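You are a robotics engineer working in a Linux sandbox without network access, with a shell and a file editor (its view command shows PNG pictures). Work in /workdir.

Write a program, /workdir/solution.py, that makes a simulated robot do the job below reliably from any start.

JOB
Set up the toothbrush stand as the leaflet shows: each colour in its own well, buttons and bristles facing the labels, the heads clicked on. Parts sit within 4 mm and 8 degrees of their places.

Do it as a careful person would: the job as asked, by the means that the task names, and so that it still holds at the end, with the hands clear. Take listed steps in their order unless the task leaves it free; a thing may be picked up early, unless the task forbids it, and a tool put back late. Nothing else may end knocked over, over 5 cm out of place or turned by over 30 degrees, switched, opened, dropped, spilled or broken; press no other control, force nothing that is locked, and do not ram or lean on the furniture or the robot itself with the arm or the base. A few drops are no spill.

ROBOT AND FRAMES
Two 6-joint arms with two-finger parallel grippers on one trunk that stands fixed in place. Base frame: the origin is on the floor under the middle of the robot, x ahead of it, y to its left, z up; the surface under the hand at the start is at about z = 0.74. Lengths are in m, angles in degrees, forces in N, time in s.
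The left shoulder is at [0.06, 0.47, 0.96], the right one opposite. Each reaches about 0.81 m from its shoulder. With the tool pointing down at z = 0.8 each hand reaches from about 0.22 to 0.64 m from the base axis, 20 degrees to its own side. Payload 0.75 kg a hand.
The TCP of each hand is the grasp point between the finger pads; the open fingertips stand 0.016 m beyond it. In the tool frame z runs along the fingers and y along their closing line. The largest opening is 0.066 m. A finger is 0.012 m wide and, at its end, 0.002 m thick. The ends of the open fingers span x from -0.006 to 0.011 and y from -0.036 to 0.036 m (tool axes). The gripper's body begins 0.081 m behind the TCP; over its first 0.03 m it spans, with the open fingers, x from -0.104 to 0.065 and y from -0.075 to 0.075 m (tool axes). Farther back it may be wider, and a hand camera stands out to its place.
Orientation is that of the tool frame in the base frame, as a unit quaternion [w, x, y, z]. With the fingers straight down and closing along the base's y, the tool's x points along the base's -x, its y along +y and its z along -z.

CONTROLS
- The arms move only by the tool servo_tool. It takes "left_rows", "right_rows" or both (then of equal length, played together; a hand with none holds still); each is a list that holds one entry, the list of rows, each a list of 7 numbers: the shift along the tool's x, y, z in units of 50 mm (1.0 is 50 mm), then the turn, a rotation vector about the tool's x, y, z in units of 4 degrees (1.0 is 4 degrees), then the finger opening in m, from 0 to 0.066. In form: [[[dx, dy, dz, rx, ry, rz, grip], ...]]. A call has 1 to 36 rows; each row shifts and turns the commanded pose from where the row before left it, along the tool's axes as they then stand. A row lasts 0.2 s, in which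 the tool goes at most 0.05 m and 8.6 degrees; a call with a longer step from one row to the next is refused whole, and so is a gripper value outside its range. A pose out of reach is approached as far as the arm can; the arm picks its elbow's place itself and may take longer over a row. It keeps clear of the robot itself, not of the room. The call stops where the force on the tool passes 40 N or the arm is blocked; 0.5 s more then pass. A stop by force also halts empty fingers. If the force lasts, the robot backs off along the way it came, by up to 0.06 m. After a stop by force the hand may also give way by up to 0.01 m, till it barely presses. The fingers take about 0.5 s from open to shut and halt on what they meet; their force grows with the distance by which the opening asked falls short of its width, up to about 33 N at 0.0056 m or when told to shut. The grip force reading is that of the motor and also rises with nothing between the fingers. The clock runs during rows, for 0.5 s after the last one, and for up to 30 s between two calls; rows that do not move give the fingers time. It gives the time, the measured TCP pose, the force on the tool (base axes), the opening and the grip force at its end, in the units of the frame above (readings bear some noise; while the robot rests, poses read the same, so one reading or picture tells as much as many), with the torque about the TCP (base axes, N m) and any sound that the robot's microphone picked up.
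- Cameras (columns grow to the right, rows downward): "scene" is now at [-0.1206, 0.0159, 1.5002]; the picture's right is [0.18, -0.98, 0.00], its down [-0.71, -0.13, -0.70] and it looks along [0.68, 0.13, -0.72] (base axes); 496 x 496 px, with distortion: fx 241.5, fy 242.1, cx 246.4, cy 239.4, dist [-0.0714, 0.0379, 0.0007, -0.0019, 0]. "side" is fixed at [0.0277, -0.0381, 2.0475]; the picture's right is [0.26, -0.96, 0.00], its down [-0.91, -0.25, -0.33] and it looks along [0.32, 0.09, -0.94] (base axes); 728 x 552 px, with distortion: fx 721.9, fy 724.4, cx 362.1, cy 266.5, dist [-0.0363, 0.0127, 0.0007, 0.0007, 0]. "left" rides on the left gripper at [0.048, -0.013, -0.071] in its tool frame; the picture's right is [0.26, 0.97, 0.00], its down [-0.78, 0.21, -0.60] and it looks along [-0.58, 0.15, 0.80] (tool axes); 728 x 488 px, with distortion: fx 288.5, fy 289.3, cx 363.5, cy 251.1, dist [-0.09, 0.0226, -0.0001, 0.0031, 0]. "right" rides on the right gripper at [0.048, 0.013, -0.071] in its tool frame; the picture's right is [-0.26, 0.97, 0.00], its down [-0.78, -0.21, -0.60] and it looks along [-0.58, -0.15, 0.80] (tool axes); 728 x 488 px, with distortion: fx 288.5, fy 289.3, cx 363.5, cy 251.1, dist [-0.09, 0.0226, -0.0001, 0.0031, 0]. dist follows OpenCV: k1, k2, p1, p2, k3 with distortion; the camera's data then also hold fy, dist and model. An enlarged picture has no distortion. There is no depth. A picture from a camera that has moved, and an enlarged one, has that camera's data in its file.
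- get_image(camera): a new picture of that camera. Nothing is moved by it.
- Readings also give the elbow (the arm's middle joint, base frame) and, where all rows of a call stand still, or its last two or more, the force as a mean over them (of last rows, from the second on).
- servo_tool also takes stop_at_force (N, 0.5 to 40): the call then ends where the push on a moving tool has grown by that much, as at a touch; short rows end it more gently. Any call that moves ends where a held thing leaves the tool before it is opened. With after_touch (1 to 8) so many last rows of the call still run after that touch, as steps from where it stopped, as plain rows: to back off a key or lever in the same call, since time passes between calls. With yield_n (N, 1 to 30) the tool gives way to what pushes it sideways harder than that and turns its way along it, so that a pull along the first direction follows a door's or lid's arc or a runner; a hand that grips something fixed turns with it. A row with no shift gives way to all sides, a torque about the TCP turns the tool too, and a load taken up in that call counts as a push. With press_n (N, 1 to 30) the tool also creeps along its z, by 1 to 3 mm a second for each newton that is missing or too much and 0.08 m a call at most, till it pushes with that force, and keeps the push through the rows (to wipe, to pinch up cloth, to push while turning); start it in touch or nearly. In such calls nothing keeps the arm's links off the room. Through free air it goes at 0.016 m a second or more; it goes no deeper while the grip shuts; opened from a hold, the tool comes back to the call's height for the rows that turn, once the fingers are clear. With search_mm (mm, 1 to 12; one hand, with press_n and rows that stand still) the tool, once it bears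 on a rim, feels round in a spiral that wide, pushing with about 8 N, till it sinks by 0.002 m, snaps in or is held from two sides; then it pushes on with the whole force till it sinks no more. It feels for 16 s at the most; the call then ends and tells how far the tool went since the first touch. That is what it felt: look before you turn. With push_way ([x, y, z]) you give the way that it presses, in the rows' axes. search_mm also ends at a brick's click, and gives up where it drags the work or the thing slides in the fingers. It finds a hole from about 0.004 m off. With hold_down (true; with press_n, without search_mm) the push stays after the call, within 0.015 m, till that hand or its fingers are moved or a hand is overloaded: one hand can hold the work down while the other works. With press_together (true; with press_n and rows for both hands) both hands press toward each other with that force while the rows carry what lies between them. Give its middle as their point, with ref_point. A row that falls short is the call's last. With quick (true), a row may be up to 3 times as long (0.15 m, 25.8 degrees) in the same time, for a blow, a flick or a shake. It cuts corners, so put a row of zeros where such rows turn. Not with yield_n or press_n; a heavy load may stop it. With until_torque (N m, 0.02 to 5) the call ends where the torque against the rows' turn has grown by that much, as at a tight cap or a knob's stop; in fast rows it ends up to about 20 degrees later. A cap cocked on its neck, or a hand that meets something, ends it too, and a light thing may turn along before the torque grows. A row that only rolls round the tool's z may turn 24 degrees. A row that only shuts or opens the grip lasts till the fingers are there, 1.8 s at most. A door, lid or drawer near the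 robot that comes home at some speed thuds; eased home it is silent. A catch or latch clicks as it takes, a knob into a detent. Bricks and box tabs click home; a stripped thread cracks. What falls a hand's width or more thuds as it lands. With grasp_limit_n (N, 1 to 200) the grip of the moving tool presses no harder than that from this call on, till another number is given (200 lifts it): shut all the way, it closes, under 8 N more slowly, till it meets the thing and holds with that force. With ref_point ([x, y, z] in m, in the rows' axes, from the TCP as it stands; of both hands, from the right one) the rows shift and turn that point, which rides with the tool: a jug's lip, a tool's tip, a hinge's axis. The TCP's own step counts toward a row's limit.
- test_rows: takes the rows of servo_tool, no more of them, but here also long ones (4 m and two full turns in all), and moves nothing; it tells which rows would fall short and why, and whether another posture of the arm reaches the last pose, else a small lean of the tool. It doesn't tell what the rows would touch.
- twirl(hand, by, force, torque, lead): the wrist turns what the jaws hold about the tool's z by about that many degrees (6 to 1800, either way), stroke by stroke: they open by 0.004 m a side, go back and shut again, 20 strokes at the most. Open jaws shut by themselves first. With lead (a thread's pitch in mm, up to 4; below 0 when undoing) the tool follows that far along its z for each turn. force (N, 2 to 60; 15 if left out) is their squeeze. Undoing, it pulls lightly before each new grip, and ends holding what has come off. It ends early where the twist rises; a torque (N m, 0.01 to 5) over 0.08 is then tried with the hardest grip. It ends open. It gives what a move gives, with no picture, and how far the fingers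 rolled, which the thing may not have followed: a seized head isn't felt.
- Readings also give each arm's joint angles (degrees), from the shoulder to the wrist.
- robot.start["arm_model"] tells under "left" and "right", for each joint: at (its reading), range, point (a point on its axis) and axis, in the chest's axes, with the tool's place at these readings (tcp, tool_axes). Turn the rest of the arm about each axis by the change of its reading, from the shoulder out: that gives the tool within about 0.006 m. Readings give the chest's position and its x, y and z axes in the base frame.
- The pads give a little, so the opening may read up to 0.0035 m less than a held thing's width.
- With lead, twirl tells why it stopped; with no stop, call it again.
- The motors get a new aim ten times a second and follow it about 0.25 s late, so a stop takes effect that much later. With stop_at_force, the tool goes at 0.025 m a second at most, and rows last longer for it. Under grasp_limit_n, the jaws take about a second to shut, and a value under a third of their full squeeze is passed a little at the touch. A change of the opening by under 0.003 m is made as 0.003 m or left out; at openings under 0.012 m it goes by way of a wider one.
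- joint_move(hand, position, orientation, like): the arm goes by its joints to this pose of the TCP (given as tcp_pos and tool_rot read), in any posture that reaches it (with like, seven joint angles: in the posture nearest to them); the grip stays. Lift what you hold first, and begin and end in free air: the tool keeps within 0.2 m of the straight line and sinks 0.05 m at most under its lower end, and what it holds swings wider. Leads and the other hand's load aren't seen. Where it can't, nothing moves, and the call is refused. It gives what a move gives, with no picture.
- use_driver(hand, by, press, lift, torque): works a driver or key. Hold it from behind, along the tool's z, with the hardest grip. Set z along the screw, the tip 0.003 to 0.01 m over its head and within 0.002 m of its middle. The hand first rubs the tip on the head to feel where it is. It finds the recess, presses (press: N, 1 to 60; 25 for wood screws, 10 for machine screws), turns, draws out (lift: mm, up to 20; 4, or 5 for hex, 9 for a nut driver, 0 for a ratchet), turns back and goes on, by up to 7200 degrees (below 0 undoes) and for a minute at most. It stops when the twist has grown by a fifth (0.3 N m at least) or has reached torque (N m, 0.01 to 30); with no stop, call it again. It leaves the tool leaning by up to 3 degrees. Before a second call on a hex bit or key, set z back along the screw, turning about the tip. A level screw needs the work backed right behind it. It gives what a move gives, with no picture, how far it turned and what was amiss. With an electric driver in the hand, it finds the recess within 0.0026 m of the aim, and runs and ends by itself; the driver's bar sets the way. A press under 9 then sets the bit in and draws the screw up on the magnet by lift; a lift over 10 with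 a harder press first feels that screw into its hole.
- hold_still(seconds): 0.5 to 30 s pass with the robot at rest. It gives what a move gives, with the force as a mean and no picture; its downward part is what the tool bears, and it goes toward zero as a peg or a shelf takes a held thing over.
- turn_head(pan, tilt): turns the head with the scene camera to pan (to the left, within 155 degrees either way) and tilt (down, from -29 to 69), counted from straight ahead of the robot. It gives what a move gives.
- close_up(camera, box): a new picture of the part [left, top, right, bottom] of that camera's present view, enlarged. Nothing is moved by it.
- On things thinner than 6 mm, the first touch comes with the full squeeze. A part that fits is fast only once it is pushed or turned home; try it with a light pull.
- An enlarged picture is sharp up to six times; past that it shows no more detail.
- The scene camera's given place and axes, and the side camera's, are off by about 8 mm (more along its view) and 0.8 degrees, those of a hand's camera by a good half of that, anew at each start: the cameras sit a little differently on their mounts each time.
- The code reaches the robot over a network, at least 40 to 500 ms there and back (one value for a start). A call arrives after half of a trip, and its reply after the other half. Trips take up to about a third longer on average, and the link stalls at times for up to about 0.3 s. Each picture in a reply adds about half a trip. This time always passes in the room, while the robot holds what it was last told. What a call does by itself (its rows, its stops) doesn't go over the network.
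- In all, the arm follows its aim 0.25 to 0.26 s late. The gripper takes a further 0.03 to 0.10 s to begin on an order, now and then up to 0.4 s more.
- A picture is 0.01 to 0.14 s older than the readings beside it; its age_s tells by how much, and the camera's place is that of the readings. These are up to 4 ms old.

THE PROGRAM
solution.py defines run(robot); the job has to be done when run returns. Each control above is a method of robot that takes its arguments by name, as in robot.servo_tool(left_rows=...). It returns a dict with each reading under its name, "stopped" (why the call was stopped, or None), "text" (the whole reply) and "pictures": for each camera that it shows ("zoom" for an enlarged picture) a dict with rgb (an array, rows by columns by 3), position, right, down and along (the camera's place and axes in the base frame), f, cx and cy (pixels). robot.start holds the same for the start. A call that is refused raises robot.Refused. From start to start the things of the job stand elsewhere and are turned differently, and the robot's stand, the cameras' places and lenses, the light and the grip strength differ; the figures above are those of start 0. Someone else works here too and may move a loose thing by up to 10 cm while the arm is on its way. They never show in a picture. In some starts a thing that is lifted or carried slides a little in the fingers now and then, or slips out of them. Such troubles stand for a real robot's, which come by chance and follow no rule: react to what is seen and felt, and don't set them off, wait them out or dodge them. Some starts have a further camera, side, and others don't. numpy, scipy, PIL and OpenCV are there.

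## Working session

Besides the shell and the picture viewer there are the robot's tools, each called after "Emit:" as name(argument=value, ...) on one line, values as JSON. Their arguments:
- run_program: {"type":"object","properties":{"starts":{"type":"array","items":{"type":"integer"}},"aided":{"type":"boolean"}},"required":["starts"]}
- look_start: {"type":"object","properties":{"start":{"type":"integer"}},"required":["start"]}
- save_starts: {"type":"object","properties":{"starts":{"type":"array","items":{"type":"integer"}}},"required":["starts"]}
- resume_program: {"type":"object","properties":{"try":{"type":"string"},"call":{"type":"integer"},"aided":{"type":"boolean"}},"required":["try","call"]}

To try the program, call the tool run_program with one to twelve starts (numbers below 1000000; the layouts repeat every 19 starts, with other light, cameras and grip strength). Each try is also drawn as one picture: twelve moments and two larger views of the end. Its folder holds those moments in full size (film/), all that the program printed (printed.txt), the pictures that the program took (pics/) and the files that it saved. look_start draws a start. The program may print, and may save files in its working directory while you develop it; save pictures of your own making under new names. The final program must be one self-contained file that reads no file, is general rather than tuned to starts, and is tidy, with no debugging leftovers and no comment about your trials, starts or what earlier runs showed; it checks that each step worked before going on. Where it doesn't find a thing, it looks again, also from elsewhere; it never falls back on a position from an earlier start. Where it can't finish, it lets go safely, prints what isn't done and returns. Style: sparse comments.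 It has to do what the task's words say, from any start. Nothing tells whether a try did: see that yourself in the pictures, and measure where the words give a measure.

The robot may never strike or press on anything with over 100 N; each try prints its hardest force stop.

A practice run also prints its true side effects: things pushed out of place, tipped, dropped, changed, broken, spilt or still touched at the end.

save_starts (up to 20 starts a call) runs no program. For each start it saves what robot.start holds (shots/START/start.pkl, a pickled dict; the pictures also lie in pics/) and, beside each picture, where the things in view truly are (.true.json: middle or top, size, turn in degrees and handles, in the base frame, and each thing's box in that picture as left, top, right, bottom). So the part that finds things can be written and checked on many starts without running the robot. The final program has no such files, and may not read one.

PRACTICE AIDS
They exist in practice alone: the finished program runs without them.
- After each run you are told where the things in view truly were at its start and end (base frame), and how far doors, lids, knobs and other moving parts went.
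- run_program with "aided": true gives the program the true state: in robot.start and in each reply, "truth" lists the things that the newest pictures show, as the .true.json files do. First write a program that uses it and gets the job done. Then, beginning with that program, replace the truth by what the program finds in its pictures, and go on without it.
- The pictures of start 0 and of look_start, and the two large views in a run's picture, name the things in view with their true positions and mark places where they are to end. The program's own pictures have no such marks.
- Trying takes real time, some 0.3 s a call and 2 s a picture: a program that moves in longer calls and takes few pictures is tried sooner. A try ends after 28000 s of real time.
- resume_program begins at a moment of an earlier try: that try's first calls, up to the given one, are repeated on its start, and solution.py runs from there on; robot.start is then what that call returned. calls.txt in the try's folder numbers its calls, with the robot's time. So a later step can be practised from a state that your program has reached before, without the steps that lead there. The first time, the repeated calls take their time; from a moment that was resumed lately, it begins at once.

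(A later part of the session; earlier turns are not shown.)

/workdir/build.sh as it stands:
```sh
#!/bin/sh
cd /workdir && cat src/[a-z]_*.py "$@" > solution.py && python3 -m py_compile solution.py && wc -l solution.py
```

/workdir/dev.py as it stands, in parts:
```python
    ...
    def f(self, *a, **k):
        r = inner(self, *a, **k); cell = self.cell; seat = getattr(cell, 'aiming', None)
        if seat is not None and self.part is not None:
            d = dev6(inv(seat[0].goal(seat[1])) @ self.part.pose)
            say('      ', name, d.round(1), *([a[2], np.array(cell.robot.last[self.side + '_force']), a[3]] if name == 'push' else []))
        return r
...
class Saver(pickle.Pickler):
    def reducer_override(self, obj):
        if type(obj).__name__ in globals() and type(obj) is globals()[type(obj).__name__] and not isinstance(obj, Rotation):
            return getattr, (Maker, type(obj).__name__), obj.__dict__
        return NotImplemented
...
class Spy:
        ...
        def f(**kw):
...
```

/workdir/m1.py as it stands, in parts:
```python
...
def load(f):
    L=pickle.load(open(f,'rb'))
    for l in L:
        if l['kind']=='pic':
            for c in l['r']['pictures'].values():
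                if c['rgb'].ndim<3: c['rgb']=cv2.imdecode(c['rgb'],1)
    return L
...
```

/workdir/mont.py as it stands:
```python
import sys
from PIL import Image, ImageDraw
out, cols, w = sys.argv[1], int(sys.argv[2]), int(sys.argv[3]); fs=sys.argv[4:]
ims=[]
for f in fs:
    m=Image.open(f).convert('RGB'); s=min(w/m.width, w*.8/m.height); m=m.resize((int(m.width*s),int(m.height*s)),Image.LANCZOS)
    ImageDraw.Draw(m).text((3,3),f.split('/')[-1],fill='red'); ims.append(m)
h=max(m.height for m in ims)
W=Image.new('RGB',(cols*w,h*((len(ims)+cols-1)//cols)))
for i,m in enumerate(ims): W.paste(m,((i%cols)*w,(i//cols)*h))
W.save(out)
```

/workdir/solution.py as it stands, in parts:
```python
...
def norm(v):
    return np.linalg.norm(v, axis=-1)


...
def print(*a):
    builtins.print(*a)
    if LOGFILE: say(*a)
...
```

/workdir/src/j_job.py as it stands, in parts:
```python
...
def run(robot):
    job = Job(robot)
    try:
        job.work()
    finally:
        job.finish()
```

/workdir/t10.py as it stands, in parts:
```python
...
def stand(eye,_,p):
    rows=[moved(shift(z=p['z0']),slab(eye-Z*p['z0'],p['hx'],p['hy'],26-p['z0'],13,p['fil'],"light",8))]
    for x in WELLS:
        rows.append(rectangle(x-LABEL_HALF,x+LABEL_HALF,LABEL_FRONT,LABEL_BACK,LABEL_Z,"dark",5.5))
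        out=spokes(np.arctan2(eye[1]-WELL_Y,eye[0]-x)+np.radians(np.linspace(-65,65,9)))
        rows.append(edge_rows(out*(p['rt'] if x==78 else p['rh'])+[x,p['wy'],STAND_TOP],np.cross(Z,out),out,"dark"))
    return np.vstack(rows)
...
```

```bash
cd /workdir; for r in 301 302; do echo == $r; grep -E "^TAKE|PUT|SABOT|Setback" runs/038_start$r/log.txt | cut -c1-120 | head -24; done; sed -i 's/and not isinstance(obj, Rotation)/and not isinstance(obj, (Rotation, tuple))/' dev.py; ./build.sh; cp solution.py finals/v3.py; cp -r src src_v3; diff finals/v2.py finals/v3.py; awk 'length>120' solution.py | wc -l; grep -n -E "open\(|pickle|truth|import " solution.py; python3 -m pyflakes solution.py 2>&1 | head
```

```text
== 301
TAKE timer left tilt 20 cost 0.6 call 62 t 119   
  SABOTAGE timer call 75
Setback: the timer does not go in
  PUT timer [-0.2  1.1 -0.  -0.   0.   0.2]   true[ 0.7 -1.8 -0.   0. ] 
TAKE timer right tilt 25 cost 0.0 call 191 t 305   
  PUT timer [-0.2 -0.2  0.3  0.2  0.   0.1]   true[-0.2 -5.   0.3  0. ] 
TAKE pink handle left tilt 15 cost 5.0 call 250 t 401 RELAY  
  PUT pink handle [ 0.3  1.5  0.  -0.  -0.   0. ] askew 18.2  true[ 0.8 -4.9  0.  -1. ] 
TAKE pink handle right tilt 20 cost 0.0 call 305 t 503   
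  SABOTAGE pink handle call 319
  PUT pink handle [-0.1 -0.2  0.3 -0.2 -0.2 -1.8] askew -1.9  true[-1.7 -5.6  0.4  1.9] 
TAKE green handle left tilt 20 cost 5.0 call 397 t 647 RELAY  
  PUT green handle [-0.5  0.2  0.  -0.   0.  -2.4] askew 35.8  true[ 0.4 -3.4  0.  -0.4] 
TAKE green handle right tilt 20 cost 0.0 call 450 t 748   
  PUT green handle [ 0.1 -0.4  0.3 -0.2 -0.  -1. ] askew -0.9  true[-1.2 -4.9  0.3  0.8] 
TAKE blue handle left tilt 55 cost 3.5 call 510 t 858   
  PUT blue handle [ 0.2 -0.   0.2 -0.1  0.2  1.3] askew 0.9  true[-1.6 -5.4  0.2 -0. ] 
TAKE pink ring left tilt 15 cost 5.0 call 579 t 962 RELAY  
  PUT pink ring [-1.3 -0.1 -0.  -0.   0.  -0.2]   true[ 1.1 -3.3 -0.  -0. ] 
TAKE green ring left tilt 40 cost 1.1 call 623 t 1036   
  SABOTAGE green ring call 635
Setback: the green ring does not go in
  PUT green ring [-0.4  0.3 -0.   0.  -0.   0. ]   true[ 1.5 -3.2 -0.  -0. ] 
TAKE green ring right tilt 15 cost 0.0 call 681 t 1143   
== 302
TAKE timer left tilt 25 cost 0.0 call 73 t 135   
  SABOTAGE timer call 86
Setback: the timer does not go in
  PUT timer [ 1.2 -0.9 -0.   0.  -0.   0.1]   true[ 9.5  1.  -0.  -0. ] 
TAKE timer left tilt 20 cost 0.1 call 202 t 322   
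  PUT timer [-0.1  0.1  0.4 -0.1 -0.  -0.1]   true[ 7.9  0.2  0.5 -0. ] 
TAKE pink handle left tilt 20 cost 0.0 call 261 t 428   
  SABOTAGE pink handle call 274
Setback: the pink handle does not go in
  PUT pink handle [ 0.5 -0.9  0.   0.   0.   2.9] askew 37.2  true[ 8.  -0.1  0.  -0.1] 
TAKE pink handle left tilt 20 cost 0.0 call 389 t 624   
  PUT pink handle [-0.3  0.   0.3  0.  -0.1  0.8] askew 1.0  true[8.5 0.1 0.3 0.5] 
TAKE green handle left tilt 15 cost 0.0 call 446 t 741   
  PUT green handle [ 0.3 -0.   0.3 -0.1  0.2  1.3] askew 0.9  true[ 8.   0.3  0.3 -0.2] 
TAKE blue handle left tilt 15 cost 0.1 call 562 t 915   
  PUT blue handle [ 0.4  0.1  0.2 -0.2  0.3 -0.4] askew -0.2  true[ 8.8  0.3  0.1 -1.5] 
TAKE pink ring left tilt 15 cost 0.0 call 625 t 1024   
  SABOTAGE pink ring call 637
Setback: the pink ring does not go in
  PUT pink ring [-0.9 -0.9  0.   0.   0.   0.2]   true[8.2 0.8 0.  0. ] 
TAKE pink ring left tilt 15 cost 0.0 call 684 t 1143   
  PUT pink ring [ 0.1  0.1 -0.4 -0.   0.   0. ]   true[ 7.8  0.5 -0.2  0. ] 
TAKE blue ring left tilt 10 cost 0.0 call 746 t 1241   
  PUT blue ring [ 0.2  0.1 -0.3 -0.   0.   0.1]   true[ 8.4  0.8 -0.1 -0. ] 
2183 solution.py
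28a29,32
> class Stuck(Setback):
>     """A held part will not go into its seat."""
> 
> 
775c779
<         self.q = self.part = self.hold = self.held_width = self.retreat = None
---
>         self.q = self.part = self.held_width = self.retreat = None
1237a1242,1245
>     def nearest(self, tool):
>         misfit = (((self.poses - tool) / [1, 1, 1, 0.05]) ** 2).sum((-1, -2))
>         return np.unravel_index(misfit.argmin(), misfit.shape)
> 
1279c1287,1288
<             station.costs[arm][arm.hold] = station.grips.cost[arm.hold] = 0
---
>             hold = station.grips.nearest(inv(part.T))
>             station.costs[arm][hold] = station.grips.cost[hold] = 0
1783c1792
<         arm.hold, arm.retreat = move.grip, inv(hold) @ back
---
>         arm.retreat = inv(hold) @ back
1873c1882,1885
<         if seat.holds(part) and sinks(seat.entry, min(end, offset()[2])) and seated():
---
>         def goes_home():
>             return seat.holds(part) and sinks(seat.entry, min(end, offset()[2])) and seated()
> 
>         if goes_home():
1898c1910
<             elif len(gates) == 1 and sinks(gate, end) and seated():
---
>             elif len(gates) == 1 and sinks(gate, end) and (seated() or goes_home()):
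1904c1916
<         raise Setback(f"the {part.name} does not go in")
---
>         raise Stuck(f"the {part.name} does not go in")
1965a1978,1980
> # A part and its seat, whether it first has to go aside onto the table, and further solids to keep clear of.
> Errand = namedtuple("Errand", "part seat aside more", defaults=[()])
> 
2049c2064
<                     return part, self.seat_of(part), True, full
---
>                     return Errand(part, self.seat_of(part), True, full)
2060c2075
<             errand = other, self.seat_of(other), True, zone
---
>             errand = Errand(other, self.seat_of(other), True, zone)
2074c2089
<             self.cleared.add(self.errand[0])
---
>             self.cleared.add(self.errand.part)
2084,2085c2099,2103
<         self.errand = (move.part, seat, not move.part.faced, ()) if np.isfinite(move.cost) else self.unblock(move.part)
<         return move if np.isfinite(move.cost) else plan_move(self, *self.errand)
---
>         if np.isfinite(move.cost):
>             self.errand = Errand(move.part, seat, not move.part.faced)
>             return move
>         self.errand = self.unblock(move.part)
>         return plan_move(self, *self.errand)
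2105c2123
<         except Setback:
---
>         except Setback as trouble:
2106a2125,2126
>             if isinstance(trouble, Stuck):
>                 self.errand = self.errand._replace(aside=True)
0
7:import itertools
8:from collections import namedtuple
9:from contextlib import suppress
11:import cv2
12:import numpy as np
13:from scipy.sparse.csgraph import dijkstra
14:from scipy.spatial.transform import Rotation
python3.13: No module named pyflakes
```

Emit:
run_program(starts=[129,130,131,132,133,134,135,136,137,138,139,143])

```text
start 129: the program ran to its end; ended at 1484 s after 945 calls; force stops 0; side effects: none; picture: runs/039_start129/film.png
truly, at the start (base frame, m): toothbrush stand middle [0.413, 0.211, 0.753], turned -74.0 degrees; pink brush handle middle [0.642, 0.279, 0.831], turned -65.0 degrees; pink ring middle [0.53, 0.269, 0.744], turned 177.0 degrees; brush hood middle [0.473, 0.048, 0.785], turned 7.0 degrees; blue brush handle middle [0.666, 0.338, 0.831], turned -108.0 degrees; blue ring middle [0.42, 0.06, 0.744], turned -59.0 degrees; brush hood middle [0.488, -0.139, 0.785], turned 40.0 degrees; green brush handle middle [0.574, 0.115, 0.831], turned -69.0 degrees; green ring middle [0.302, 0.295, 0.744], turned 39.0 degrees; brush hood middle [0.441, -0.215, 0.785], turned 145.0 degrees; sand timer middle [0.574, -0.166, 0.781], turned -145.0 degrees; brush head middle [0.292, -0.042, 0.786], turned -50.0 degrees; brush head middle [0.321, -0.076, 0.786], turned -50.0 degrees; brush head middle [0.349, -0.111, 0.786], turned -50.0 degrees; peg block middle [0.321, -0.076, 0.75], turned -50.0 degrees; toothbrush stand leaflet middle [0.743, -0.004, 0.873], turned -98.0 degrees
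truly, at the end (base frame, m): toothbrush stand middle [0.413, 0.211, 0.753], turned -74.0 degrees; pink brush handle middle [0.396, 0.287, 0.837], turned -73.0 degrees; pink ring middle [0.396, 0.287, 0.9], turned 174.0 degrees; brush hood middle [0.425, 0.186, 0.941], turned -1.0 degrees; blue brush handle middle [0.41, 0.237, 0.837], turned -73.0 degrees; blue ring middle [0.41, 0.237, 0.9], turned 101.0 degrees; brush hood middle [0.396, 0.287, 0.941], turned -13.0 degrees; green brush handle middle [0.424, 0.187, 0.837], turned -73.0 degrees; green ring middle [0.425, 0.187, 0.9], turned 162.0 degrees; brush hood middle [0.41, 0.237, 0.941], turned 11.0 degrees; sand timer middle [0.439, 0.137, 0.791], turned 166.0 degrees; brush head middle [0.423, 0.187, 0.941], turned -74.0 degrees; brush head middle [0.409, 0.237, 0.941], turned -75.0 degrees; brush head middle [0.395, 0.287, 0.941], turned -74.0 degrees
Done.

start 130: the program ran to its end; ended at 1941 s after 1161 calls; force stops 0; side effects: none; picture: runs/039_start130/film.png
truly, at the start (base frame, m): toothbrush stand middle [0.489, -0.099, 0.753], turned 122.0 degrees; pink brush handle middle [0.553, 0.226, 0.831], turned -105.0 degrees; pink ring middle [0.421, 0.373, 0.744], turned 133.0 degrees; brush hood middle [0.465, 0.14, 0.785], turned -87.0 degrees; blue brush handle middle [0.511, 0.341, 0.831], turned -133.0 degrees; blue ring middle [0.363, 0.336, 0.744], turned 97.0 degrees; brush hood middle [0.527, 0.13, 0.785], turned 87.0 degrees; green brush handle middle [0.382, 0.19, 0.831], turned -48.0 degrees; green ring middle [0.347, 0.49, 0.744], turned 172.0 degrees; brush hood middle [0.33, -0.18, 0.785], turned 18.0 degrees; sand timer middle [0.451, 0.199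, 0.781], turned -47.0 degrees; brush head middle [0.262, -0.016, 0.786], turned -82.0 degrees; brush head middle [0.269, -0.06, 0.786], turned -82.0 degrees; brush head middle [0.275, -0.105, 0.786], turned -82.0 degrees; peg block middle [0.27, -0.06, 0.75], turned -82.0 degrees
truly, at the end (base frame, m): toothbrush stand middle [0.489, -0.099, 0.753], turned 122.0 degrees; pink brush handle middle [0.527, -0.167, 0.837], turned 118.0 degrees; pink ring middle [0.528, -0.167, 0.9], turned -159.0 degrees; brush hood middle [0.528, -0.167, 0.941], turned -56.0 degrees; blue brush handle middle [0.5, -0.123, 0.837], turned 122.0 degrees; blue ring middle [0.5, -0.123, 0.9], turned 70.0 degrees; brush hood middle [0.471, -0.08, 0.941], turned 132.0 degrees; green brush handle middle [0.472, -0.079, 0.837], turned 118.0 degrees; green ring middle [0.471, -0.08, 0.9], turned 1.0 degrees; brush hood middle [0.501, -0.123, 0.941], turned -128.0 degrees; sand timer middle [0.444, -0.035, 0.791], turned -13.0 degrees; brush head middle [0.528, -0.167, 0.941], turned 124.0 degrees; brush head middle [0.501, -0.122, 0.941], turned 122.0 degrees; brush head middle [0.472, -0.079, 0.941], turned 121.0 degrees
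Done.

start 131: the program ran to its end; ended at 1472 s after 924 calls; force stops 0; side effects: none; picture: runs/039_start131/film.png
truly, at the start (base frame, m): toothbrush stand middle [0.468, 0.236, 0.753], turned 21.0 degrees; pink brush handle middle [0.537, 0.461, 0.831], turned -41.0 degrees; pink ring middle [0.414, 0.48, 0.744], turned -15.0 degrees; brush hood middle [0.561, -0.02, 0.785], turned -12.0 degrees; blue brush handle middle [0.469, 0.498, 0.831], turned -121.0 degrees; blue ring middle [0.344, 0.511, 0.744], turned 51.0 degrees; brush hood middle [0.323, 0.008, 0.785], turned -3.0 degrees; green brush handle middle [0.398, 0.422, 0.831], turned -95.0 degrees; green ring middle [0.306, 0.124, 0.744], turned -56.0 degrees; brush hood middle [0.272, -0.05, 0.785], turned -44.0 degrees; sand timer middle [0.401, -0.07, 0.781], turned 16.0 degrees; brush head middle [0.458, 0.074, 0.786], turned -85.0 degrees; brush head middle [0.462, 0.029, 0.786], turned -85.0 degrees; brush head middle [0.466, -0.016, 0.786], turned -85.0 degrees; peg block middle [0.463, 0.029, 0.75], turned -85.0 degrees; toothbrush stand leaflet middle [0.735, 0.208, 0.873], turned -80.0 degrees
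truly, at the end (base frame, m): toothbrush stand middle [0.468, 0.236, 0.753], turned 21.0 degrees; pink brush handle middle [0.393, 0.213, 0.837], turned 22.0 degrees; pink ring middle [0.394, 0.213, 0.9], turned 78.0 degrees; brush hood middle [0.442, 0.232, 0.941], turned 51.0 degrees; blue brush handle middle [0.442, 0.231, 0.837], turned 23.0 degrees; blue ring middle [0.442, 0.231, 0.9], turned 3.0 degrees; brush hood middle [0.394, 0.213, 0.941], turned 19.0 degrees; green brush handle middle [0.49, 0.249, 0.837], turned 23.0 degrees; green ring middle [0.49, 0.249, 0.9], turned -33.0 degrees; brush hood middle [0.49, 0.249, 0.941], turned -82.0 degrees; sand timer middle [0.539, 0.267, 0.791], turned 61.0 degrees; brush head middle [0.491, 0.248, 0.941], turned 20.0 degrees; brush head middle [0.442, 0.23, 0.941], turned 20.0 degrees; brush head middle [0.394, 0.212, 0.941], turned 21.0 degrees
Done.

start 132: the program ran to its end; ended at 1376 s after 856 calls; force stops 0; side effects: none; picture: runs/039_start132/film.png
truly, at the start (base frame, m): toothbrush stand middle [0.379, 0.086, 0.753], turned -88.0 degrees; pink brush handle middle [0.36, 0.315, 0.831], turned -61.0 degrees; pink ring middle [0.502, 0.473, 0.744], turned -80.0 degrees; brush hood middle [0.58, 0.157, 0.785], turned 51.0 degrees; blue brush handle middle [0.483, 0.34, 0.831], turned -128.0 degrees; blue ring middle [0.477, 0.283, 0.744], turned -124.0 degrees; brush hood middle [0.28, 0.056, 0.785], turned -51.0 degrees; green brush handle middle [0.493, 0.192, 0.831], turned -101.0 degrees; green ring middle [0.55, 0.281, 0.744], turned 125.0 degrees; brush hood middle [0.509, 0.111, 0.785], turned 128.0 degrees; sand timer middle [0.541, -0.181, 0.781],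 turned -78.0 degrees; brush head middle [0.42, -0.09, 0.786], turned -126.0 degrees; brush head middle [0.394, -0.126, 0.786], turned -126.0 degrees; brush head middle [0.368, -0.163, 0.786], turned -126.0 degrees; peg block middle [0.395, -0.127, 0.75], turned -126.0 degrees; toothbrush stand leaflet middle [0.748, 0.185, 0.873], turned -95.0 degrees
truly, at the end (base frame, m): toothbrush stand middle [0.379, 0.086, 0.753], turned -88.0 degrees; pink brush handle middle [0.379, 0.164, 0.837], turned -87.0 degrees; pink ring middle [0.379, 0.163, 0.9], turned 13.0 degrees; brush hood middle [0.382, 0.112, 0.941], turned 17.0 degrees; blue brush handle middle [0.381, 0.112, 0.837], turned -88.0 degrees; blue ring middle [0.381, 0.112, 0.9], turned -5.0 degrees; brush hood middle [0.38, 0.163, 0.941], turned -171.0 degrees; green brush handle middle [0.384, 0.06, 0.837], turned -86.0 degrees; green ring middle [0.384, 0.06, 0.9], turned 96.0 degrees; brush hood middle [0.384, 0.061, 0.941], turned 121.0 degrees; sand timer middle [0.385, 0.008, 0.791], turned -56.0 degrees; brush head middle [0.383, 0.06, 0.941], turned -87.0 degrees; brush head middle [0.38, 0.112, 0.941], turned -88.0 degrees; brush head middle [0.378, 0.164, 0.941], turned -87.0 degrees
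Done.

start 133: the program ran to its end; ended at 1684 s after 1011 calls; force stops 0; side effects: none; picture: runs/039_start133/film.png
truly, at the start (base frame, m): toothbrush stand middle [0.361, 0.069, 0.753], turned -67.0 degrees; pink brush handle middle [0.576, 0.253, 0.831], turned -60.0 degrees; pink ring middle [0.482, 0.138, 0.744], turned -134.0 degrees; brush hood middle [0.602, -0.142, 0.785], turned -1.0 degrees; blue brush handle middle [0.357, 0.442, 0.831], turned -138.0 degrees; blue ring middle [0.511, 0.052, 0.744], turned 4.0 degrees; brush hood middle [0.443, -0.1, 0.785], turned -41.0 degrees; green brush handle middle [0.364, 0.325, 0.831], turned -55.0 degrees; green ring middle [0.508, 0.189, 0.744], turned -84.0 degrees; brush hood middle [0.513, -0.231, 0.785], turned -9.0 degrees; sand timer middle [0.486, -0.011, 0.781], turned 127.0 degrees; brush head middle [0.308, -0.129, 0.786], turned -68.0 degrees; brush head middle [0.325, -0.171, 0.786], turned -68.0 degrees; brush head middle [0.341, -0.213, 0.786], turned -68.0 degrees; peg block middle [0.326, -0.171, 0.75], turned -68.0 degrees; toothbrush stand leaflet middle [0.744, 0.161, 0.873], turned -93.0 degrees
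truly, at the end (base frame, m): toothbrush stand middle [0.361, 0.069, 0.753], turned -67.0 degrees; pink brush handle middle [0.334, 0.142, 0.837], turned -67.0 degrees; pink ring middle [0.334, 0.142, 0.9], turned -11.0 degrees; brush hood middle [0.375, 0.046, 0.941], turned 27.0 degrees; blue brush handle middle [0.355, 0.094, 0.837], turned -64.0 degrees; blue ring middle [0.355, 0.094, 0.9], turned 131.0 degrees; brush hood middle [0.354, 0.095, 0.941], turned -71.0 degrees; green brush handle middle [0.375, 0.046, 0.837], turned -67.0 degrees; green ring middle [0.375, 0.046, 0.9], turned -105.0 degrees; brush hood middle [0.333, 0.142, 0.941], turned 70.0 degrees; sand timer middle [0.396, -0.001, 0.791], turned 134.0 degrees; brush head middle [0.333, 0.141, 0.941], turned -66.0 degrees; brush head middle [0.375, 0.046, 0.941], turned -67.0 degrees; brush head middle [0.354, 0.094, 0.941], turned -68.0 degrees
Setback: the pink handle does not go in
Done.

start 134: the program ran to its end; ended at 1615 s after 980 calls; force stops 0; side effects: none; picture: runs/039_start134/film.png
truly, at the start (base frame, m): toothbrush stand middle [0.424, 0.095, 0.753], turned -94.0 degrees; pink brush handle middle [0.475, 0.34, 0.831], turned -94.0 degrees; pink ring middle [0.426, 0.371, 0.744], turned -40.0 degrees; brush hood middle [0.574, -0.213, 0.785], turned -47.0 degrees; blue brush handle middle [0.531, 0.306, 0.831], turned -98.0 degrees; blue ring middle [0.513, 0.174, 0.744], turned 17.0 degrees; brush hood middle [0.255, -0.1, 0.785], turned 2.0 degrees; green brush handle middle [0.62, 0.202, 0.831], turned -84.0 degrees; green ring middle [0.395, 0.475, 0.744], turned 94.0 degrees; brush hood middle [0.543, -0.033, 0.785], turned -81.0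 degrees; sand timer middle [0.342, 0.136, 0.781], turned -153.0 degrees; brush head middle [0.363, -0.088, 0.786], turned -76.0 degrees; brush head middle [0.374, -0.132, 0.786], turned -76.0 degrees; brush head middle [0.385, -0.176, 0.786], turned -76.0 degrees; peg block middle [0.375, -0.132, 0.75], turned -76.0 degrees
truly, at the end (base frame, m): toothbrush stand middle [0.424, 0.095, 0.753], turned -94.0 degrees; pink brush handle middle [0.433, 0.172, 0.837], turned -94.0 degrees; pink ring middle [0.433, 0.172, 0.9], turned 69.0 degrees; brush hood middle [0.43, 0.122, 0.941], turned -65.0 degrees; blue brush handle middle [0.43, 0.121, 0.837], turned -94.0 degrees; blue ring middle [0.43, 0.121, 0.9], turned 49.0 degrees; brush hood middle [0.426, 0.069, 0.941], turned 11.0 degrees; green brush handle middle [0.426, 0.069, 0.837], turned -96.0 degrees; green ring middle [0.426, 0.069, 0.9], turned 167.0 degrees; brush hood middle [0.434, 0.171, 0.941], turned -174.0 degrees; sand timer middle [0.422, 0.017, 0.791], turned -164.0 degrees; brush head middle [0.429, 0.121, 0.941], turned -93.0 degrees; brush head middle [0.432, 0.172, 0.941], turned -93.0 degrees; brush head middle [0.425, 0.069, 0.941], turned -95.0 degrees
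Done.

start 135: the program ran to its end; ended at 2366 s after 1158 calls; force stops 0; side effects: none; picture: runs/039_start135/film.png
truly, at the start (base frame, m): toothbrush stand middle [0.5, 0.169, 0.753], turned 112.0 degrees; pink brush handle middle [0.635, 0.349, 0.831], turned -82.0 degrees; pink ring middle [0.588, 0.364, 0.744], turned -148.0 degrees; brush hood middle [0.301, 0.164, 0.785], turned 172.0 degrees; blue brush handle middle [0.479, 0.342, 0.831], turned -73.0 degrees; blue ring middle [0.357, 0.115, 0.744], turned 2.0 degrees; brush hood middle [0.301, 0.087, 0.785], turned -68.0 degrees; green brush handle middle [0.637, 0.234, 0.831], turned -74.0 degrees; green ring middle [0.267, 0.291, 0.744], turned 121.0 degrees; brush hood middle [0.583, -0.2, 0.785], turned 164.0 degrees; sand timer middle [0.497, -0.232, 0.781], turned 128.0 degrees; brush head middle [0.502, -0.008, 0.786], turned -93.0 degrees; brush head middle [0.5, -0.053, 0.786], turned -93.0 degrees; brush head middle [0.497, -0.098, 0.786], turned -93.0 degrees; peg block middle [0.501, -0.053, 0.75], turned -93.0 degrees
truly, at the end (base frame, m): toothbrush stand middle [0.5, 0.169, 0.753], turned 112.0 degrees; pink brush handle middle [0.525, 0.095, 0.837], turned 110.0 degrees; pink ring middle [0.525, 0.095, 0.9], turned 177.0 degrees; brush hood middle [0.505, 0.143, 0.941], turned 37.0 degrees; blue brush handle middle [0.506, 0.143, 0.837], turned 113.0 degrees; blue ring middle [0.506, 0.143, 0.9], turned 161.0 degrees; brush hood middle [0.526, 0.095, 0.941], turned 158.0 degrees; green brush handle middle [0.487, 0.191, 0.837], turned 110.0 degrees; green ring middle [0.487, 0.191, 0.9], turned 134.0 degrees; brush hood middle [0.487, 0.19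, 0.941], turned 92.0 degrees; sand timer middle [0.467, 0.239, 0.791], turned -40.0 degrees; brush head middle [0.488, 0.192, 0.941], turned 113.0 degrees; brush head middle [0.507, 0.143, 0.941], turned 112.0 degrees; brush head middle [0.526, 0.095, 0.941], turned 113.0 degrees
Setback: the blue handle is not where it was
Done.

start 136: the program ran to its end; ended at 1882 s after 935 calls; force stops 0; side effects: none; picture: runs/039_start136/film.png
truly, at the start (base frame, m): toothbrush stand middle [0.436, 0.224, 0.753], turned -175.0 degrees; pink brush handle middle [0.394, 0.401, 0.831], turned -88.0 degrees; pink ring middle [0.3, 0.311, 0.744], turned 177.0 degrees; brush hood middle [0.5, -0.184, 0.785], turned 96.0 degrees; blue brush handle middle [0.539, 0.36, 0.831], turned -114.0 degrees; blue ring middle [0.238, 0.245, 0.744], turned -93.0 degrees; brush hood middle [0.348, 0.083, 0.785], turned -5.0 degrees; green brush handle middle [0.484, 0.333, 0.831], turned -61.0 degrees; green ring middle [0.391, 0.495, 0.744], turned -79.0 degrees; brush hood middle [0.518, 0.133, 0.785], turned -69.0 degrees; sand timer middle [0.258, 0.072, 0.781], turned -114.0 degrees; brush head middle [0.301, -0.049, 0.786], turned -88.0 degrees; brush head middle [0.303, -0.094, 0.786], turned -88.0 degrees; brush head middle [0.305, -0.139, 0.786], turned -88.0 degrees; peg block middle [0.304, -0.094, 0.75], turned -88.0 degrees
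truly, at the end (base frame, m): toothbrush stand middle [0.436, 0.224, 0.753], turned -175.0 degrees; pink brush handle middle [0.514, 0.227, 0.837], turned -175.0 degrees; pink ring middle [0.514, 0.227, 0.9], turned 62.0 degrees; brush hood middle [0.41, 0.218, 0.941], turned 123.0 degrees; blue brush handle middle [0.462, 0.222, 0.837], turned -176.0 degrees; blue ring middle [0.462, 0.222, 0.9], turned 71.0 degrees; brush hood middle [0.514, 0.226, 0.941], turned -96.0 degrees; green brush handle middle [0.41, 0.218, 0.837], turned -175.0 degrees; green ring middle [0.41, 0.218, 0.9], turned 110.0 degrees; brush hood middle [0.461, 0.222, 0.941], turned -135.0 degrees; sand timer middle [0.359, 0.214, 0.791], turned -93.0 degrees; brush head middle [0.514, 0.228, 0.941], turned -174.0 degrees; brush head middle [0.462, 0.223, 0.941], turned -175.0 degrees; brush head middle [0.41, 0.219, 0.941], turned -177.0 degrees
Done.

start 137: the program ran to its end; ended at 1686 s after 967 calls; force stops 0; side effects: none; picture: runs/039_start137/film.png
truly, at the start (base frame, m): toothbrush stand middle [0.514, 0.073, 0.753], turned -112.0 degrees; pink brush handle middle [0.346, 0.278, 0.831], turned -113.0 degrees; pink ring middle [0.316, 0.38, 0.744], turned 56.0 degrees; brush hood middle [0.235, -0.117, 0.785], turned -40.0 degrees; blue brush handle middle [0.428, 0.43, 0.831], turned -124.0 degrees; blue ring middle [0.401, 0.084, 0.744], turned -164.0 degrees; brush hood middle [0.588, -0.102, 0.785], turned 81.0 degrees; green brush handle middle [0.395, 0.211, 0.831], turned -99.0 degrees; green ring middle [0.378, 0.387, 0.744], turned -124.0 degrees; brush hood middle [0.499, -0.306, 0.785], turned -92.0 degrees; sand timer middle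 [0.344, 0.043, 0.781], turned -47.0 degrees; brush head middle [0.366, -0.099, 0.786], turned -65.0 degrees; brush head middle [0.385, -0.14, 0.786], turned -65.0 degrees; brush head middle [0.404, -0.181, 0.786], turned -65.0 degrees; peg block middle [0.386, -0.14, 0.75], turned -65.0 degrees
truly, at the end (base frame, m): toothbrush stand middle [0.514, 0.073, 0.753], turned -112.0 degrees; pink brush handle middle [0.547, 0.144, 0.837], turned -112.0 degrees; pink ring middle [0.547, 0.144, 0.9], turned 158.0 degrees; brush hood middle [0.528, 0.096, 0.941], turned 44.0 degrees; blue brush handle middle [0.527, 0.096, 0.837], turned -110.0 degrees; blue ring middle [0.528, 0.096, 0.9], turned -137.0 degrees; brush hood middle [0.547, 0.145, 0.941], turned -125.0 degrees; green brush handle middle [0.508, 0.048, 0.837], turned -111.0 degrees; green ring middle [0.508, 0.047, 0.9], turned -11.0 degrees; brush hood middle [0.509, 0.047, 0.941], turned 48.0 degrees; sand timer middle [0.488, -0.001, 0.791], turned -59.0 degrees; brush head middle [0.526, 0.096, 0.941], turned -111.0 degrees; brush head middle [0.546, 0.144, 0.941], turned -111.0 degrees; brush head middle [0.507, 0.048, 0.941], turned -113.0 degrees
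Done.

start 138: the program ran to its end; ended at 2052 s after 1094 calls; force stops 0; side effects: none; picture: runs/039_start138/film.png
truly, at the start (base frame, m): toothbrush stand middle [0.467, 0.193, 0.753], turned 161.0 degrees; pink brush handle middle [0.515, 0.388, 0.831], turned -71.0 degrees; pink ring middle [0.409, 0.362, 0.744], turned -16.0 degrees; brush hood middle [0.457, -0.155, 0.785], turned 21.0 degrees; blue brush handle middle [0.486, 0.465, 0.831], turned -79.0 degrees; blue ring middle [0.282, 0.289, 0.744], turned 108.0 degrees; brush hood middle [0.656, 0.093, 0.785], turned -13.0 degrees; green brush handle middle [0.516, 0.303, 0.831], turned -81.0 degrees; green ring middle [0.569, 0.433, 0.744], turned -56.0 degrees; brush hood middle [0.574, -0.158, 0.785], turned -44.0 degrees; sand timer middle [0.512, 0.077, 0.781], turned 93.0 degrees; brush head middle [0.583, 0.033, 0.786], turned -95.0 degrees; brush head middle [0.579, -0.012, 0.786], turned -95.0 degrees; brush head middle [0.576, -0.057, 0.786], turned -95.0 degrees; peg block middle [0.58, -0.012, 0.75], turned -95.0 degrees
truly, at the end (base frame, m): toothbrush stand middle [0.467, 0.193, 0.753], turned 161.0 degrees; pink brush handle middle [0.539, 0.165, 0.837], turned 162.0 degrees; pink ring middle [0.54, 0.165, 0.9], turned 97.0 degrees; brush hood middle [0.49, 0.181, 0.941], turned 55.0 degrees; blue brush handle middle [0.49, 0.181, 0.837], turned 161.0 degrees; blue ring middle [0.49, 0.181, 0.9], turned -126.0 degrees; brush hood middle [0.54, 0.165, 0.941], turned 6.0 degrees; green brush handle middle [0.441, 0.198, 0.837], turned 164.0 degrees; green ring middle [0.441, 0.197, 0.9], turned -90.0 degrees; brush hood middle [0.44, 0.196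, 0.941], turned -13.0 degrees; sand timer middle [0.392, 0.214, 0.791], turned -46.0 degrees; brush head middle [0.539, 0.165, 0.941], turned 162.0 degrees; brush head middle [0.491, 0.182, 0.941], turned 161.0 degrees; brush head middle [0.441, 0.199, 0.941], turned 163.0 degrees
Done.

start 139: the program ran to its end; ended at 1492 s after 888 calls; force stops 0; side effects: none; picture: runs/039_start139/film.png
truly, at the start (base frame, m): toothbrush stand middle [0.518, 0.147, 0.753], turned 4.0 degrees; pink brush handle middle [0.546, 0.314, 0.831], turned -55.0 degrees; pink ring middle [0.346, 0.308, 0.744], turned -142.0 degrees; brush hood middle [0.218, 0.031, 0.785], turned 8.0 degrees; blue brush handle middle [0.449, 0.429, 0.831], turned -127.0 degrees; blue ring middle [0.547, 0.249, 0.744], turned -74.0 degrees; brush hood middle [0.544, -0.164, 0.785], turned 62.0 degrees; green brush handle middle [0.44, 0.266, 0.831], turned -106.0 degrees; green ring middle [0.486, 0.283, 0.744], turned 86.0 degrees; brush hood middle [0.277, 0.016, 0.785], turned 112.0 degrees; sand timer middle [0.359, 0.164, 0.781], turned 117.0 degrees; brush head middle [0.412, 0.025, 0.786], turned -65.0 degrees; brush head middle [0.431, -0.015, 0.786], turned -65.0 degrees; brush head middle [0.45, -0.056, 0.786], turned -65.0 degrees; peg block middle [0.432, -0.015, 0.75], turned -65.0 degrees
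truly, at the end (base frame, m): toothbrush stand middle [0.518, 0.147, 0.753], turned 4.0 degrees; pink brush handle middle [0.44, 0.147, 0.837], turned 5.0 degrees; pink ring middle [0.44, 0.146, 0.9], turned -13.0 degrees; brush hood middle [0.492, 0.15, 0.941], turned -159.0 degrees; blue brush handle middle [0.492, 0.15, 0.837], turned 4.0 degrees; blue ring middle [0.492, 0.15, 0.9], turned -79.0 degrees; brush hood middle [0.44, 0.147, 0.941], turned -8.0 degrees; green brush handle middle [0.544, 0.153, 0.837], turned 4.0 degrees; green ring middle [0.543, 0.153, 0.9], turned 81.0 degrees; brush hood middle [0.543, 0.153, 0.941], turned -83.0 degrees; sand timer middle [0.595, 0.157, 0.791], turned -88.0 degrees; brush head middle [0.492, 0.149, 0.941], turned 6.0 degrees; brush head middle [0.544, 0.152, 0.941], turned 4.0 degrees; brush head middle [0.44, 0.146, 0.941], turned 4.0 degrees
Done.

start 143: the program ran to its end; ended at 1941 s after 1053 calls; force stops 0; side effects: none; picture: runs/039_start143/film.png
truly, at the start (base frame, m): toothbrush stand middle [0.344, 0.227, 0.753], turned -62.0 degrees; pink brush handle middle [0.4, 0.383, 0.831], turned -59.0 degrees; pink ring middle [0.5, 0.556, 0.744], turned 86.0 degrees; brush hood middle [0.362, -0.146, 0.785], turned 178.0 degrees; blue brush handle middle [0.467, 0.482, 0.831], turned -102.0 degrees; blue ring middle [0.416, 0.072, 0.744], turned -66.0 degrees; brush hood middle [0.57, 0.055, 0.785], turned -51.0 degrees; green brush handle middle [0.547, 0.363, 0.831], turned -61.0 degrees; green ring middle [0.506, 0.293, 0.744], turned 3.0 degrees; brush hood middle [0.519, -0.078, 0.785], turned -126.0 degrees; sand timer middle [0.629, -0.147, 0.781], turned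 -62.0 degrees; brush head middle [0.446, 0.008, 0.786], turned -109.0 degrees; brush head middle [0.432, -0.034, 0.786], turned -109.0 degrees; brush head middle [0.418, -0.077, 0.786], turned -109.0 degrees; peg block middle [0.433, -0.035, 0.75], turned -109.0 degrees
truly, at the end (base frame, m): toothbrush stand middle [0.344, 0.227, 0.753], turned -62.0 degrees; pink brush handle middle [0.311, 0.298, 0.837], turned -61.0 degrees; pink ring middle [0.311, 0.298, 0.9], turned 174.0 degrees; brush hood middle [0.31, 0.299, 0.941], turned 90.0 degrees; blue brush handle middle [0.336, 0.252, 0.837], turned -58.0 degrees; blue ring middle [0.336, 0.253, 0.9], turned -59.0 degrees; brush hood middle [0.36, 0.207, 0.941], turned -55.0 degrees; green brush handle middle [0.36, 0.206, 0.837], turned -61.0 degrees; green ring middle [0.36, 0.207, 0.9], turned -19.0 degrees; brush hood middle [0.337, 0.253, 0.941], turned -150.0 degrees; sand timer middle [0.384, 0.16, 0.791], turned -9.0 degrees; brush head middle [0.335, 0.252, 0.941], turned -63.0 degrees; brush head middle [0.31, 0.298, 0.941], turned -63.0 degrees; brush head middle [0.359, 0.206, 0.941], turned -62.0 degrees
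Setback: the green ring is not where it was
Setback: the hood does not go in
Done.
```

```bash
cd /workdir && cmp solution.py runs/039_start143/solution.py && cmp solution.py finals/v3.py && echo "solution.py = the file that ran"; python3 - <<'E'
import numpy as np
# stand(x,y,yaw) | handles pink,blue,green (x,y,yaw) | rings (x,y) | heads (x,y,yaw) | hoods (x,y) | timer
D={
129:((413,211,-74),[(396,287,-73),(410,237,-73),(424,187,-73)],[(396,287),(410,237),(425,187)],[(423,187,-74),(409,237,-75),(395,287,-74)],[(425,186),(396,287),(410,237)],(439,137)),
130:((489,-99,122),[(527,-167,118),(500,-123,122),(472,-79,118)],[(528,-167),(500,-123),(471,-80)],[(528,-167,124),(501,-122,122),(472,-79,121)],[(528,-167),(471,-80),(501,-123)],(444,-35)),
131:((468,236,21),[(393,213,22),(442,231,23),(490,249,23)],[(394,213),(442,231),(490,249)],[(491,248,20),(442,230,20),(394,212,21)],[(442,232),(394,213),(490,249)],(539,267)),
132:((379,86,-88),[(379,164,-87),(381,112,-88),(384,60,-86)],[(379,163),(381,112),(384,60)],[(383,60,-87),(380,112,-88),(378,164,-87)],[(382,112),(380,163),(384,61)],(385,8)),
133:((361,69,-67),[(334,142,-67),(355,94,-64),(375,46,-67)],[(334,142),(355,94),(375,46)],[(333,141,-66),(375,46,-67),(354,94,-68)],[(375,46),(354,95),(333,142)],(396,-1)),
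134:((424,95,-94),[(433,172,-94),(430,121,-94),(426,69,-96)],[(433,172),(430,121),(426,69)],[(429,121,-93),(432,172,-93),(425,69,-95)],[(430,122),(426,69),(434,171)],(422,17)),
135:((500,169,112),[(525,95,110),(506,143,113),(487,191,110)],[(525,95),(506,143),(487,191)],[(488,192,113),(507,143,112),(526,95,113)],[(505,143),(526,95),(487,190)],(467,239)),
136:((436,224,-175),[(514,227,-175),(462,222,-176),(410,218,-175)],[(514,227),(462,222),(410,218)],[(514,228,-174),(462,223,-175),(410,219,-177)],[(410,218),(514,226),(461,222)],(359,214)),
137:((514,73,-112),[(547,144,-112),(527,96,-110),(508,48,-111)],[(547,144),(528,96),(508,47)],[(526,96,-111),(546,144,-111),(507,48,-113)],[(528,96),(547,145),(509,47)],(488,-1)),
138:((467,193,161),[(539,165,162),(490,181,161),(441,198,164)],[(540,165),(490,181),(441,197)],[(539,165,162),(491,182,161),(441,199,163)],[(490,181),(540,165),(440,196)],(392,214)),
139:((518,147,4),[(440,147,5),(492,150,4),(544,153,4)],[(440,146),(492,150),(543,153)],[(492,149,6),(544,152,4),(440,146,4)],[(492,150),(440,147),(543,153)],(595,157)),
143:((344,227,-62),[(311,298,-61),(336,252,-58),(360,206,-61)],[(311,298),(336,253),(360,207)],[(335,252,-63),(310,298,-63),(359,206,-62)],[(310,299),(360,207),(337,253)],(384,160)),
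}
for s,(st,ha,ri,he,ho,ti) in D.items():
    a=np.radians(st[2]); R=np.array([[np.cos(a),-np.sin(a)],[np.sin(a),np.cos(a)]])
    W=np.array([st[:2]+R@[x,4] for x in (-78,-26,26,78)])
    d=[np.linalg.norm(np.array(p[:2])-W[i]) for g in (ha,ri) for i,p in enumerate(g)]+[np.linalg.norm(ti-W[3])]
    for g in (he,ho):
        M=np.array([[np.linalg.norm(np.array(p[:2])-w) for w in W[:3]] for p in g]); assert sorted(M.argmin(1))==[0,1,2]; d+=list(M.min(1))
    print(s,'worst mm %.1f'%max(d),'worst deg',max(abs((p[2]-st[2]+180)%360-180) for p in ha+he))
E
```

```text
solution.py = the file that ran
129 worst mm 1.5 worst deg 1
130 worst mm 2.0 worst deg 4
131 worst mm 1.6 worst deg 2
132 worst mm 2.3 worst deg 2
133 worst mm 1.8 worst deg 3
134 worst mm 1.6 worst deg 2
135 worst mm 1.7 worst deg 2
136 worst mm 1.3 worst deg 2
137 worst mm 1.5 worst deg 2
138 worst mm 2.0 worst deg 3
139 worst mm 1.5 worst deg 2
143 worst mm 2.0 worst deg 4
```

View /workdir/runs/039_start143/film.png

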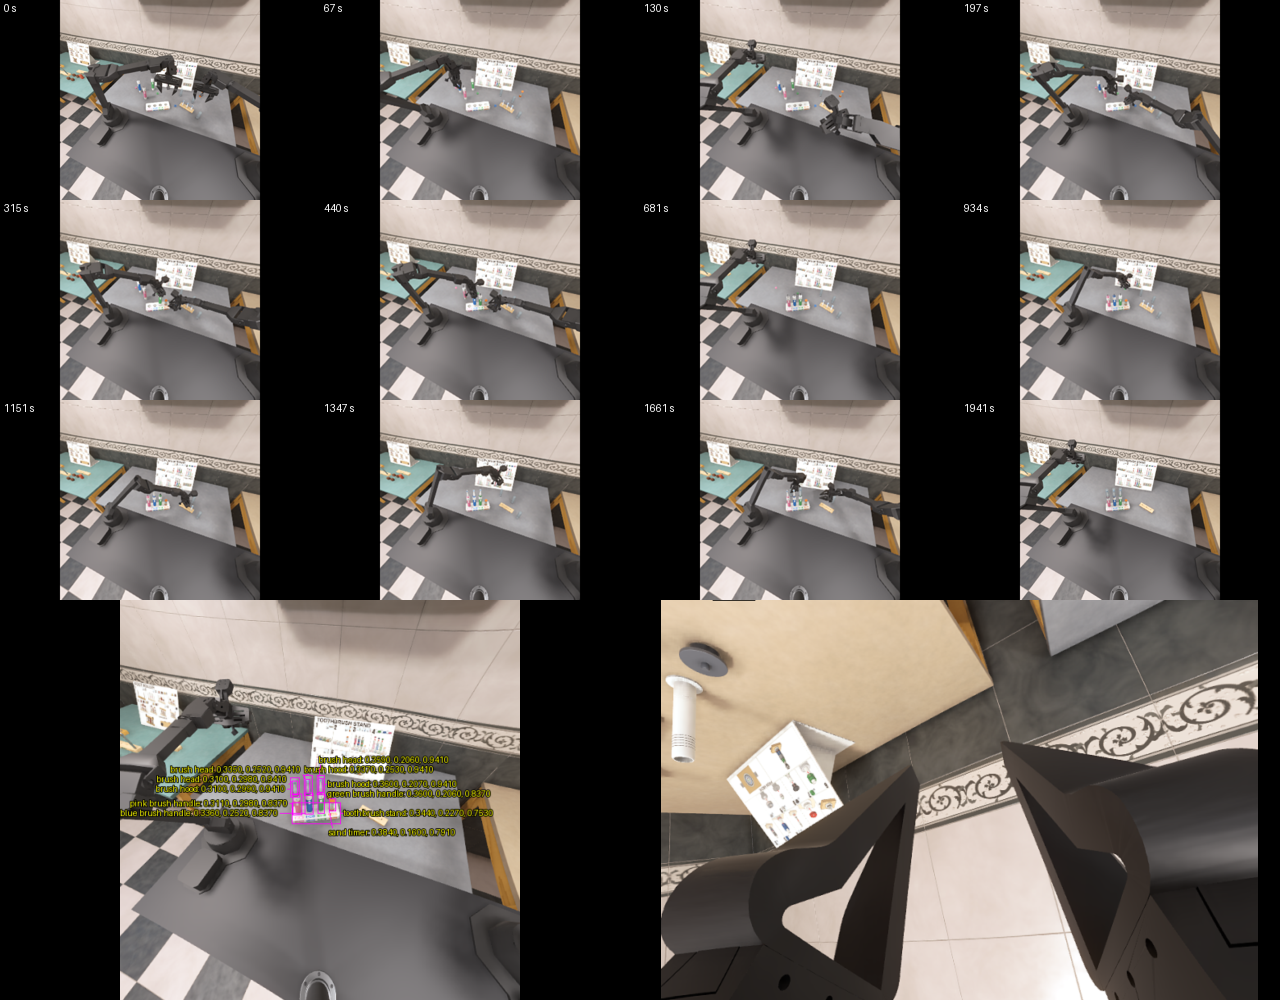

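```bash
cd /workdir && python3 - <<'E'
import glob,json,subprocess
import numpy as np
for s in (135,143):
    fs=sorted(glob.glob(f'/workdir/runs/039_start{s}/pics/*_zoom.png'),key=lambda f:int(f.split('/')[-1].split('_')[0]))
    calls=[l.split()[:2] for l in open(f'/workdir/runs/039_start{s}/calls.txt') if 'close_up' in l]
    P=[json.load(open(f[:-4]+'.json'))['position'] for f in fs]
    scene=[p[2]>1.45 for p in P]
    print(s,len(fs),' '.join(f'{i}@{float(calls[i][1]):.0f}' for i in range(len(fs)) if scene[i]))
E
```

```text
135 213 0@20 1@23 2@23 3@24 4@46 22@144 31@237 40@344 52@514 55@563 56@564 57@565 58@566 71@740 81@877 92@989 103@1105 114@1212 123@1330 132@1445 141@1551 150@1661 159@1763 168@1868 178@1990 189@2113 198@2211 212@2366
143 192 0@19 1@21 2@22 3@23 4@52 22@145 31@243 41@368 51@488 69@682 80@790 91@888 94@910 95@910 96@911 97@911 108@1007 117@1121 126@1227 135@1333 146@1452 162@1635 169@1703 180@1828 191@1940
```

```bash
cd /workdir && python3 - <<'E'
import glob,subprocess
sel=[]
for s,idx in ((135,(52,53,54,55)),(143,(91,92,93,94))):
    fs=sorted(glob.glob(f'/workdir/runs/039_start{s}/pics/*_zoom.png'),key=lambda f:int(f.split('/')[-1].split('_')[0]))
    sel+=[fs[i] for i in idx]
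subprocess.run(['python3','mont.py','m.png','4','420']+sel)
E
```

```text
(no output)
```

View /workdir/m.png

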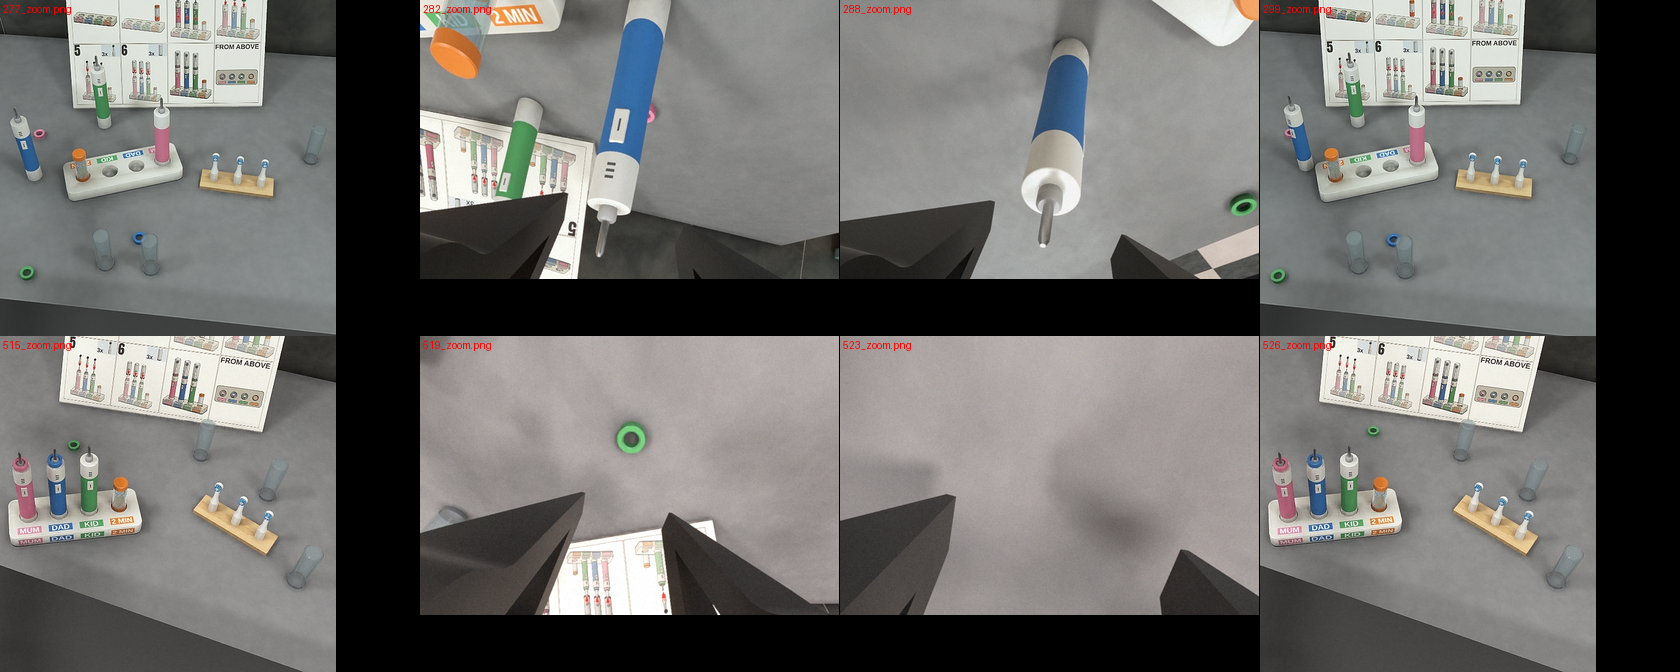

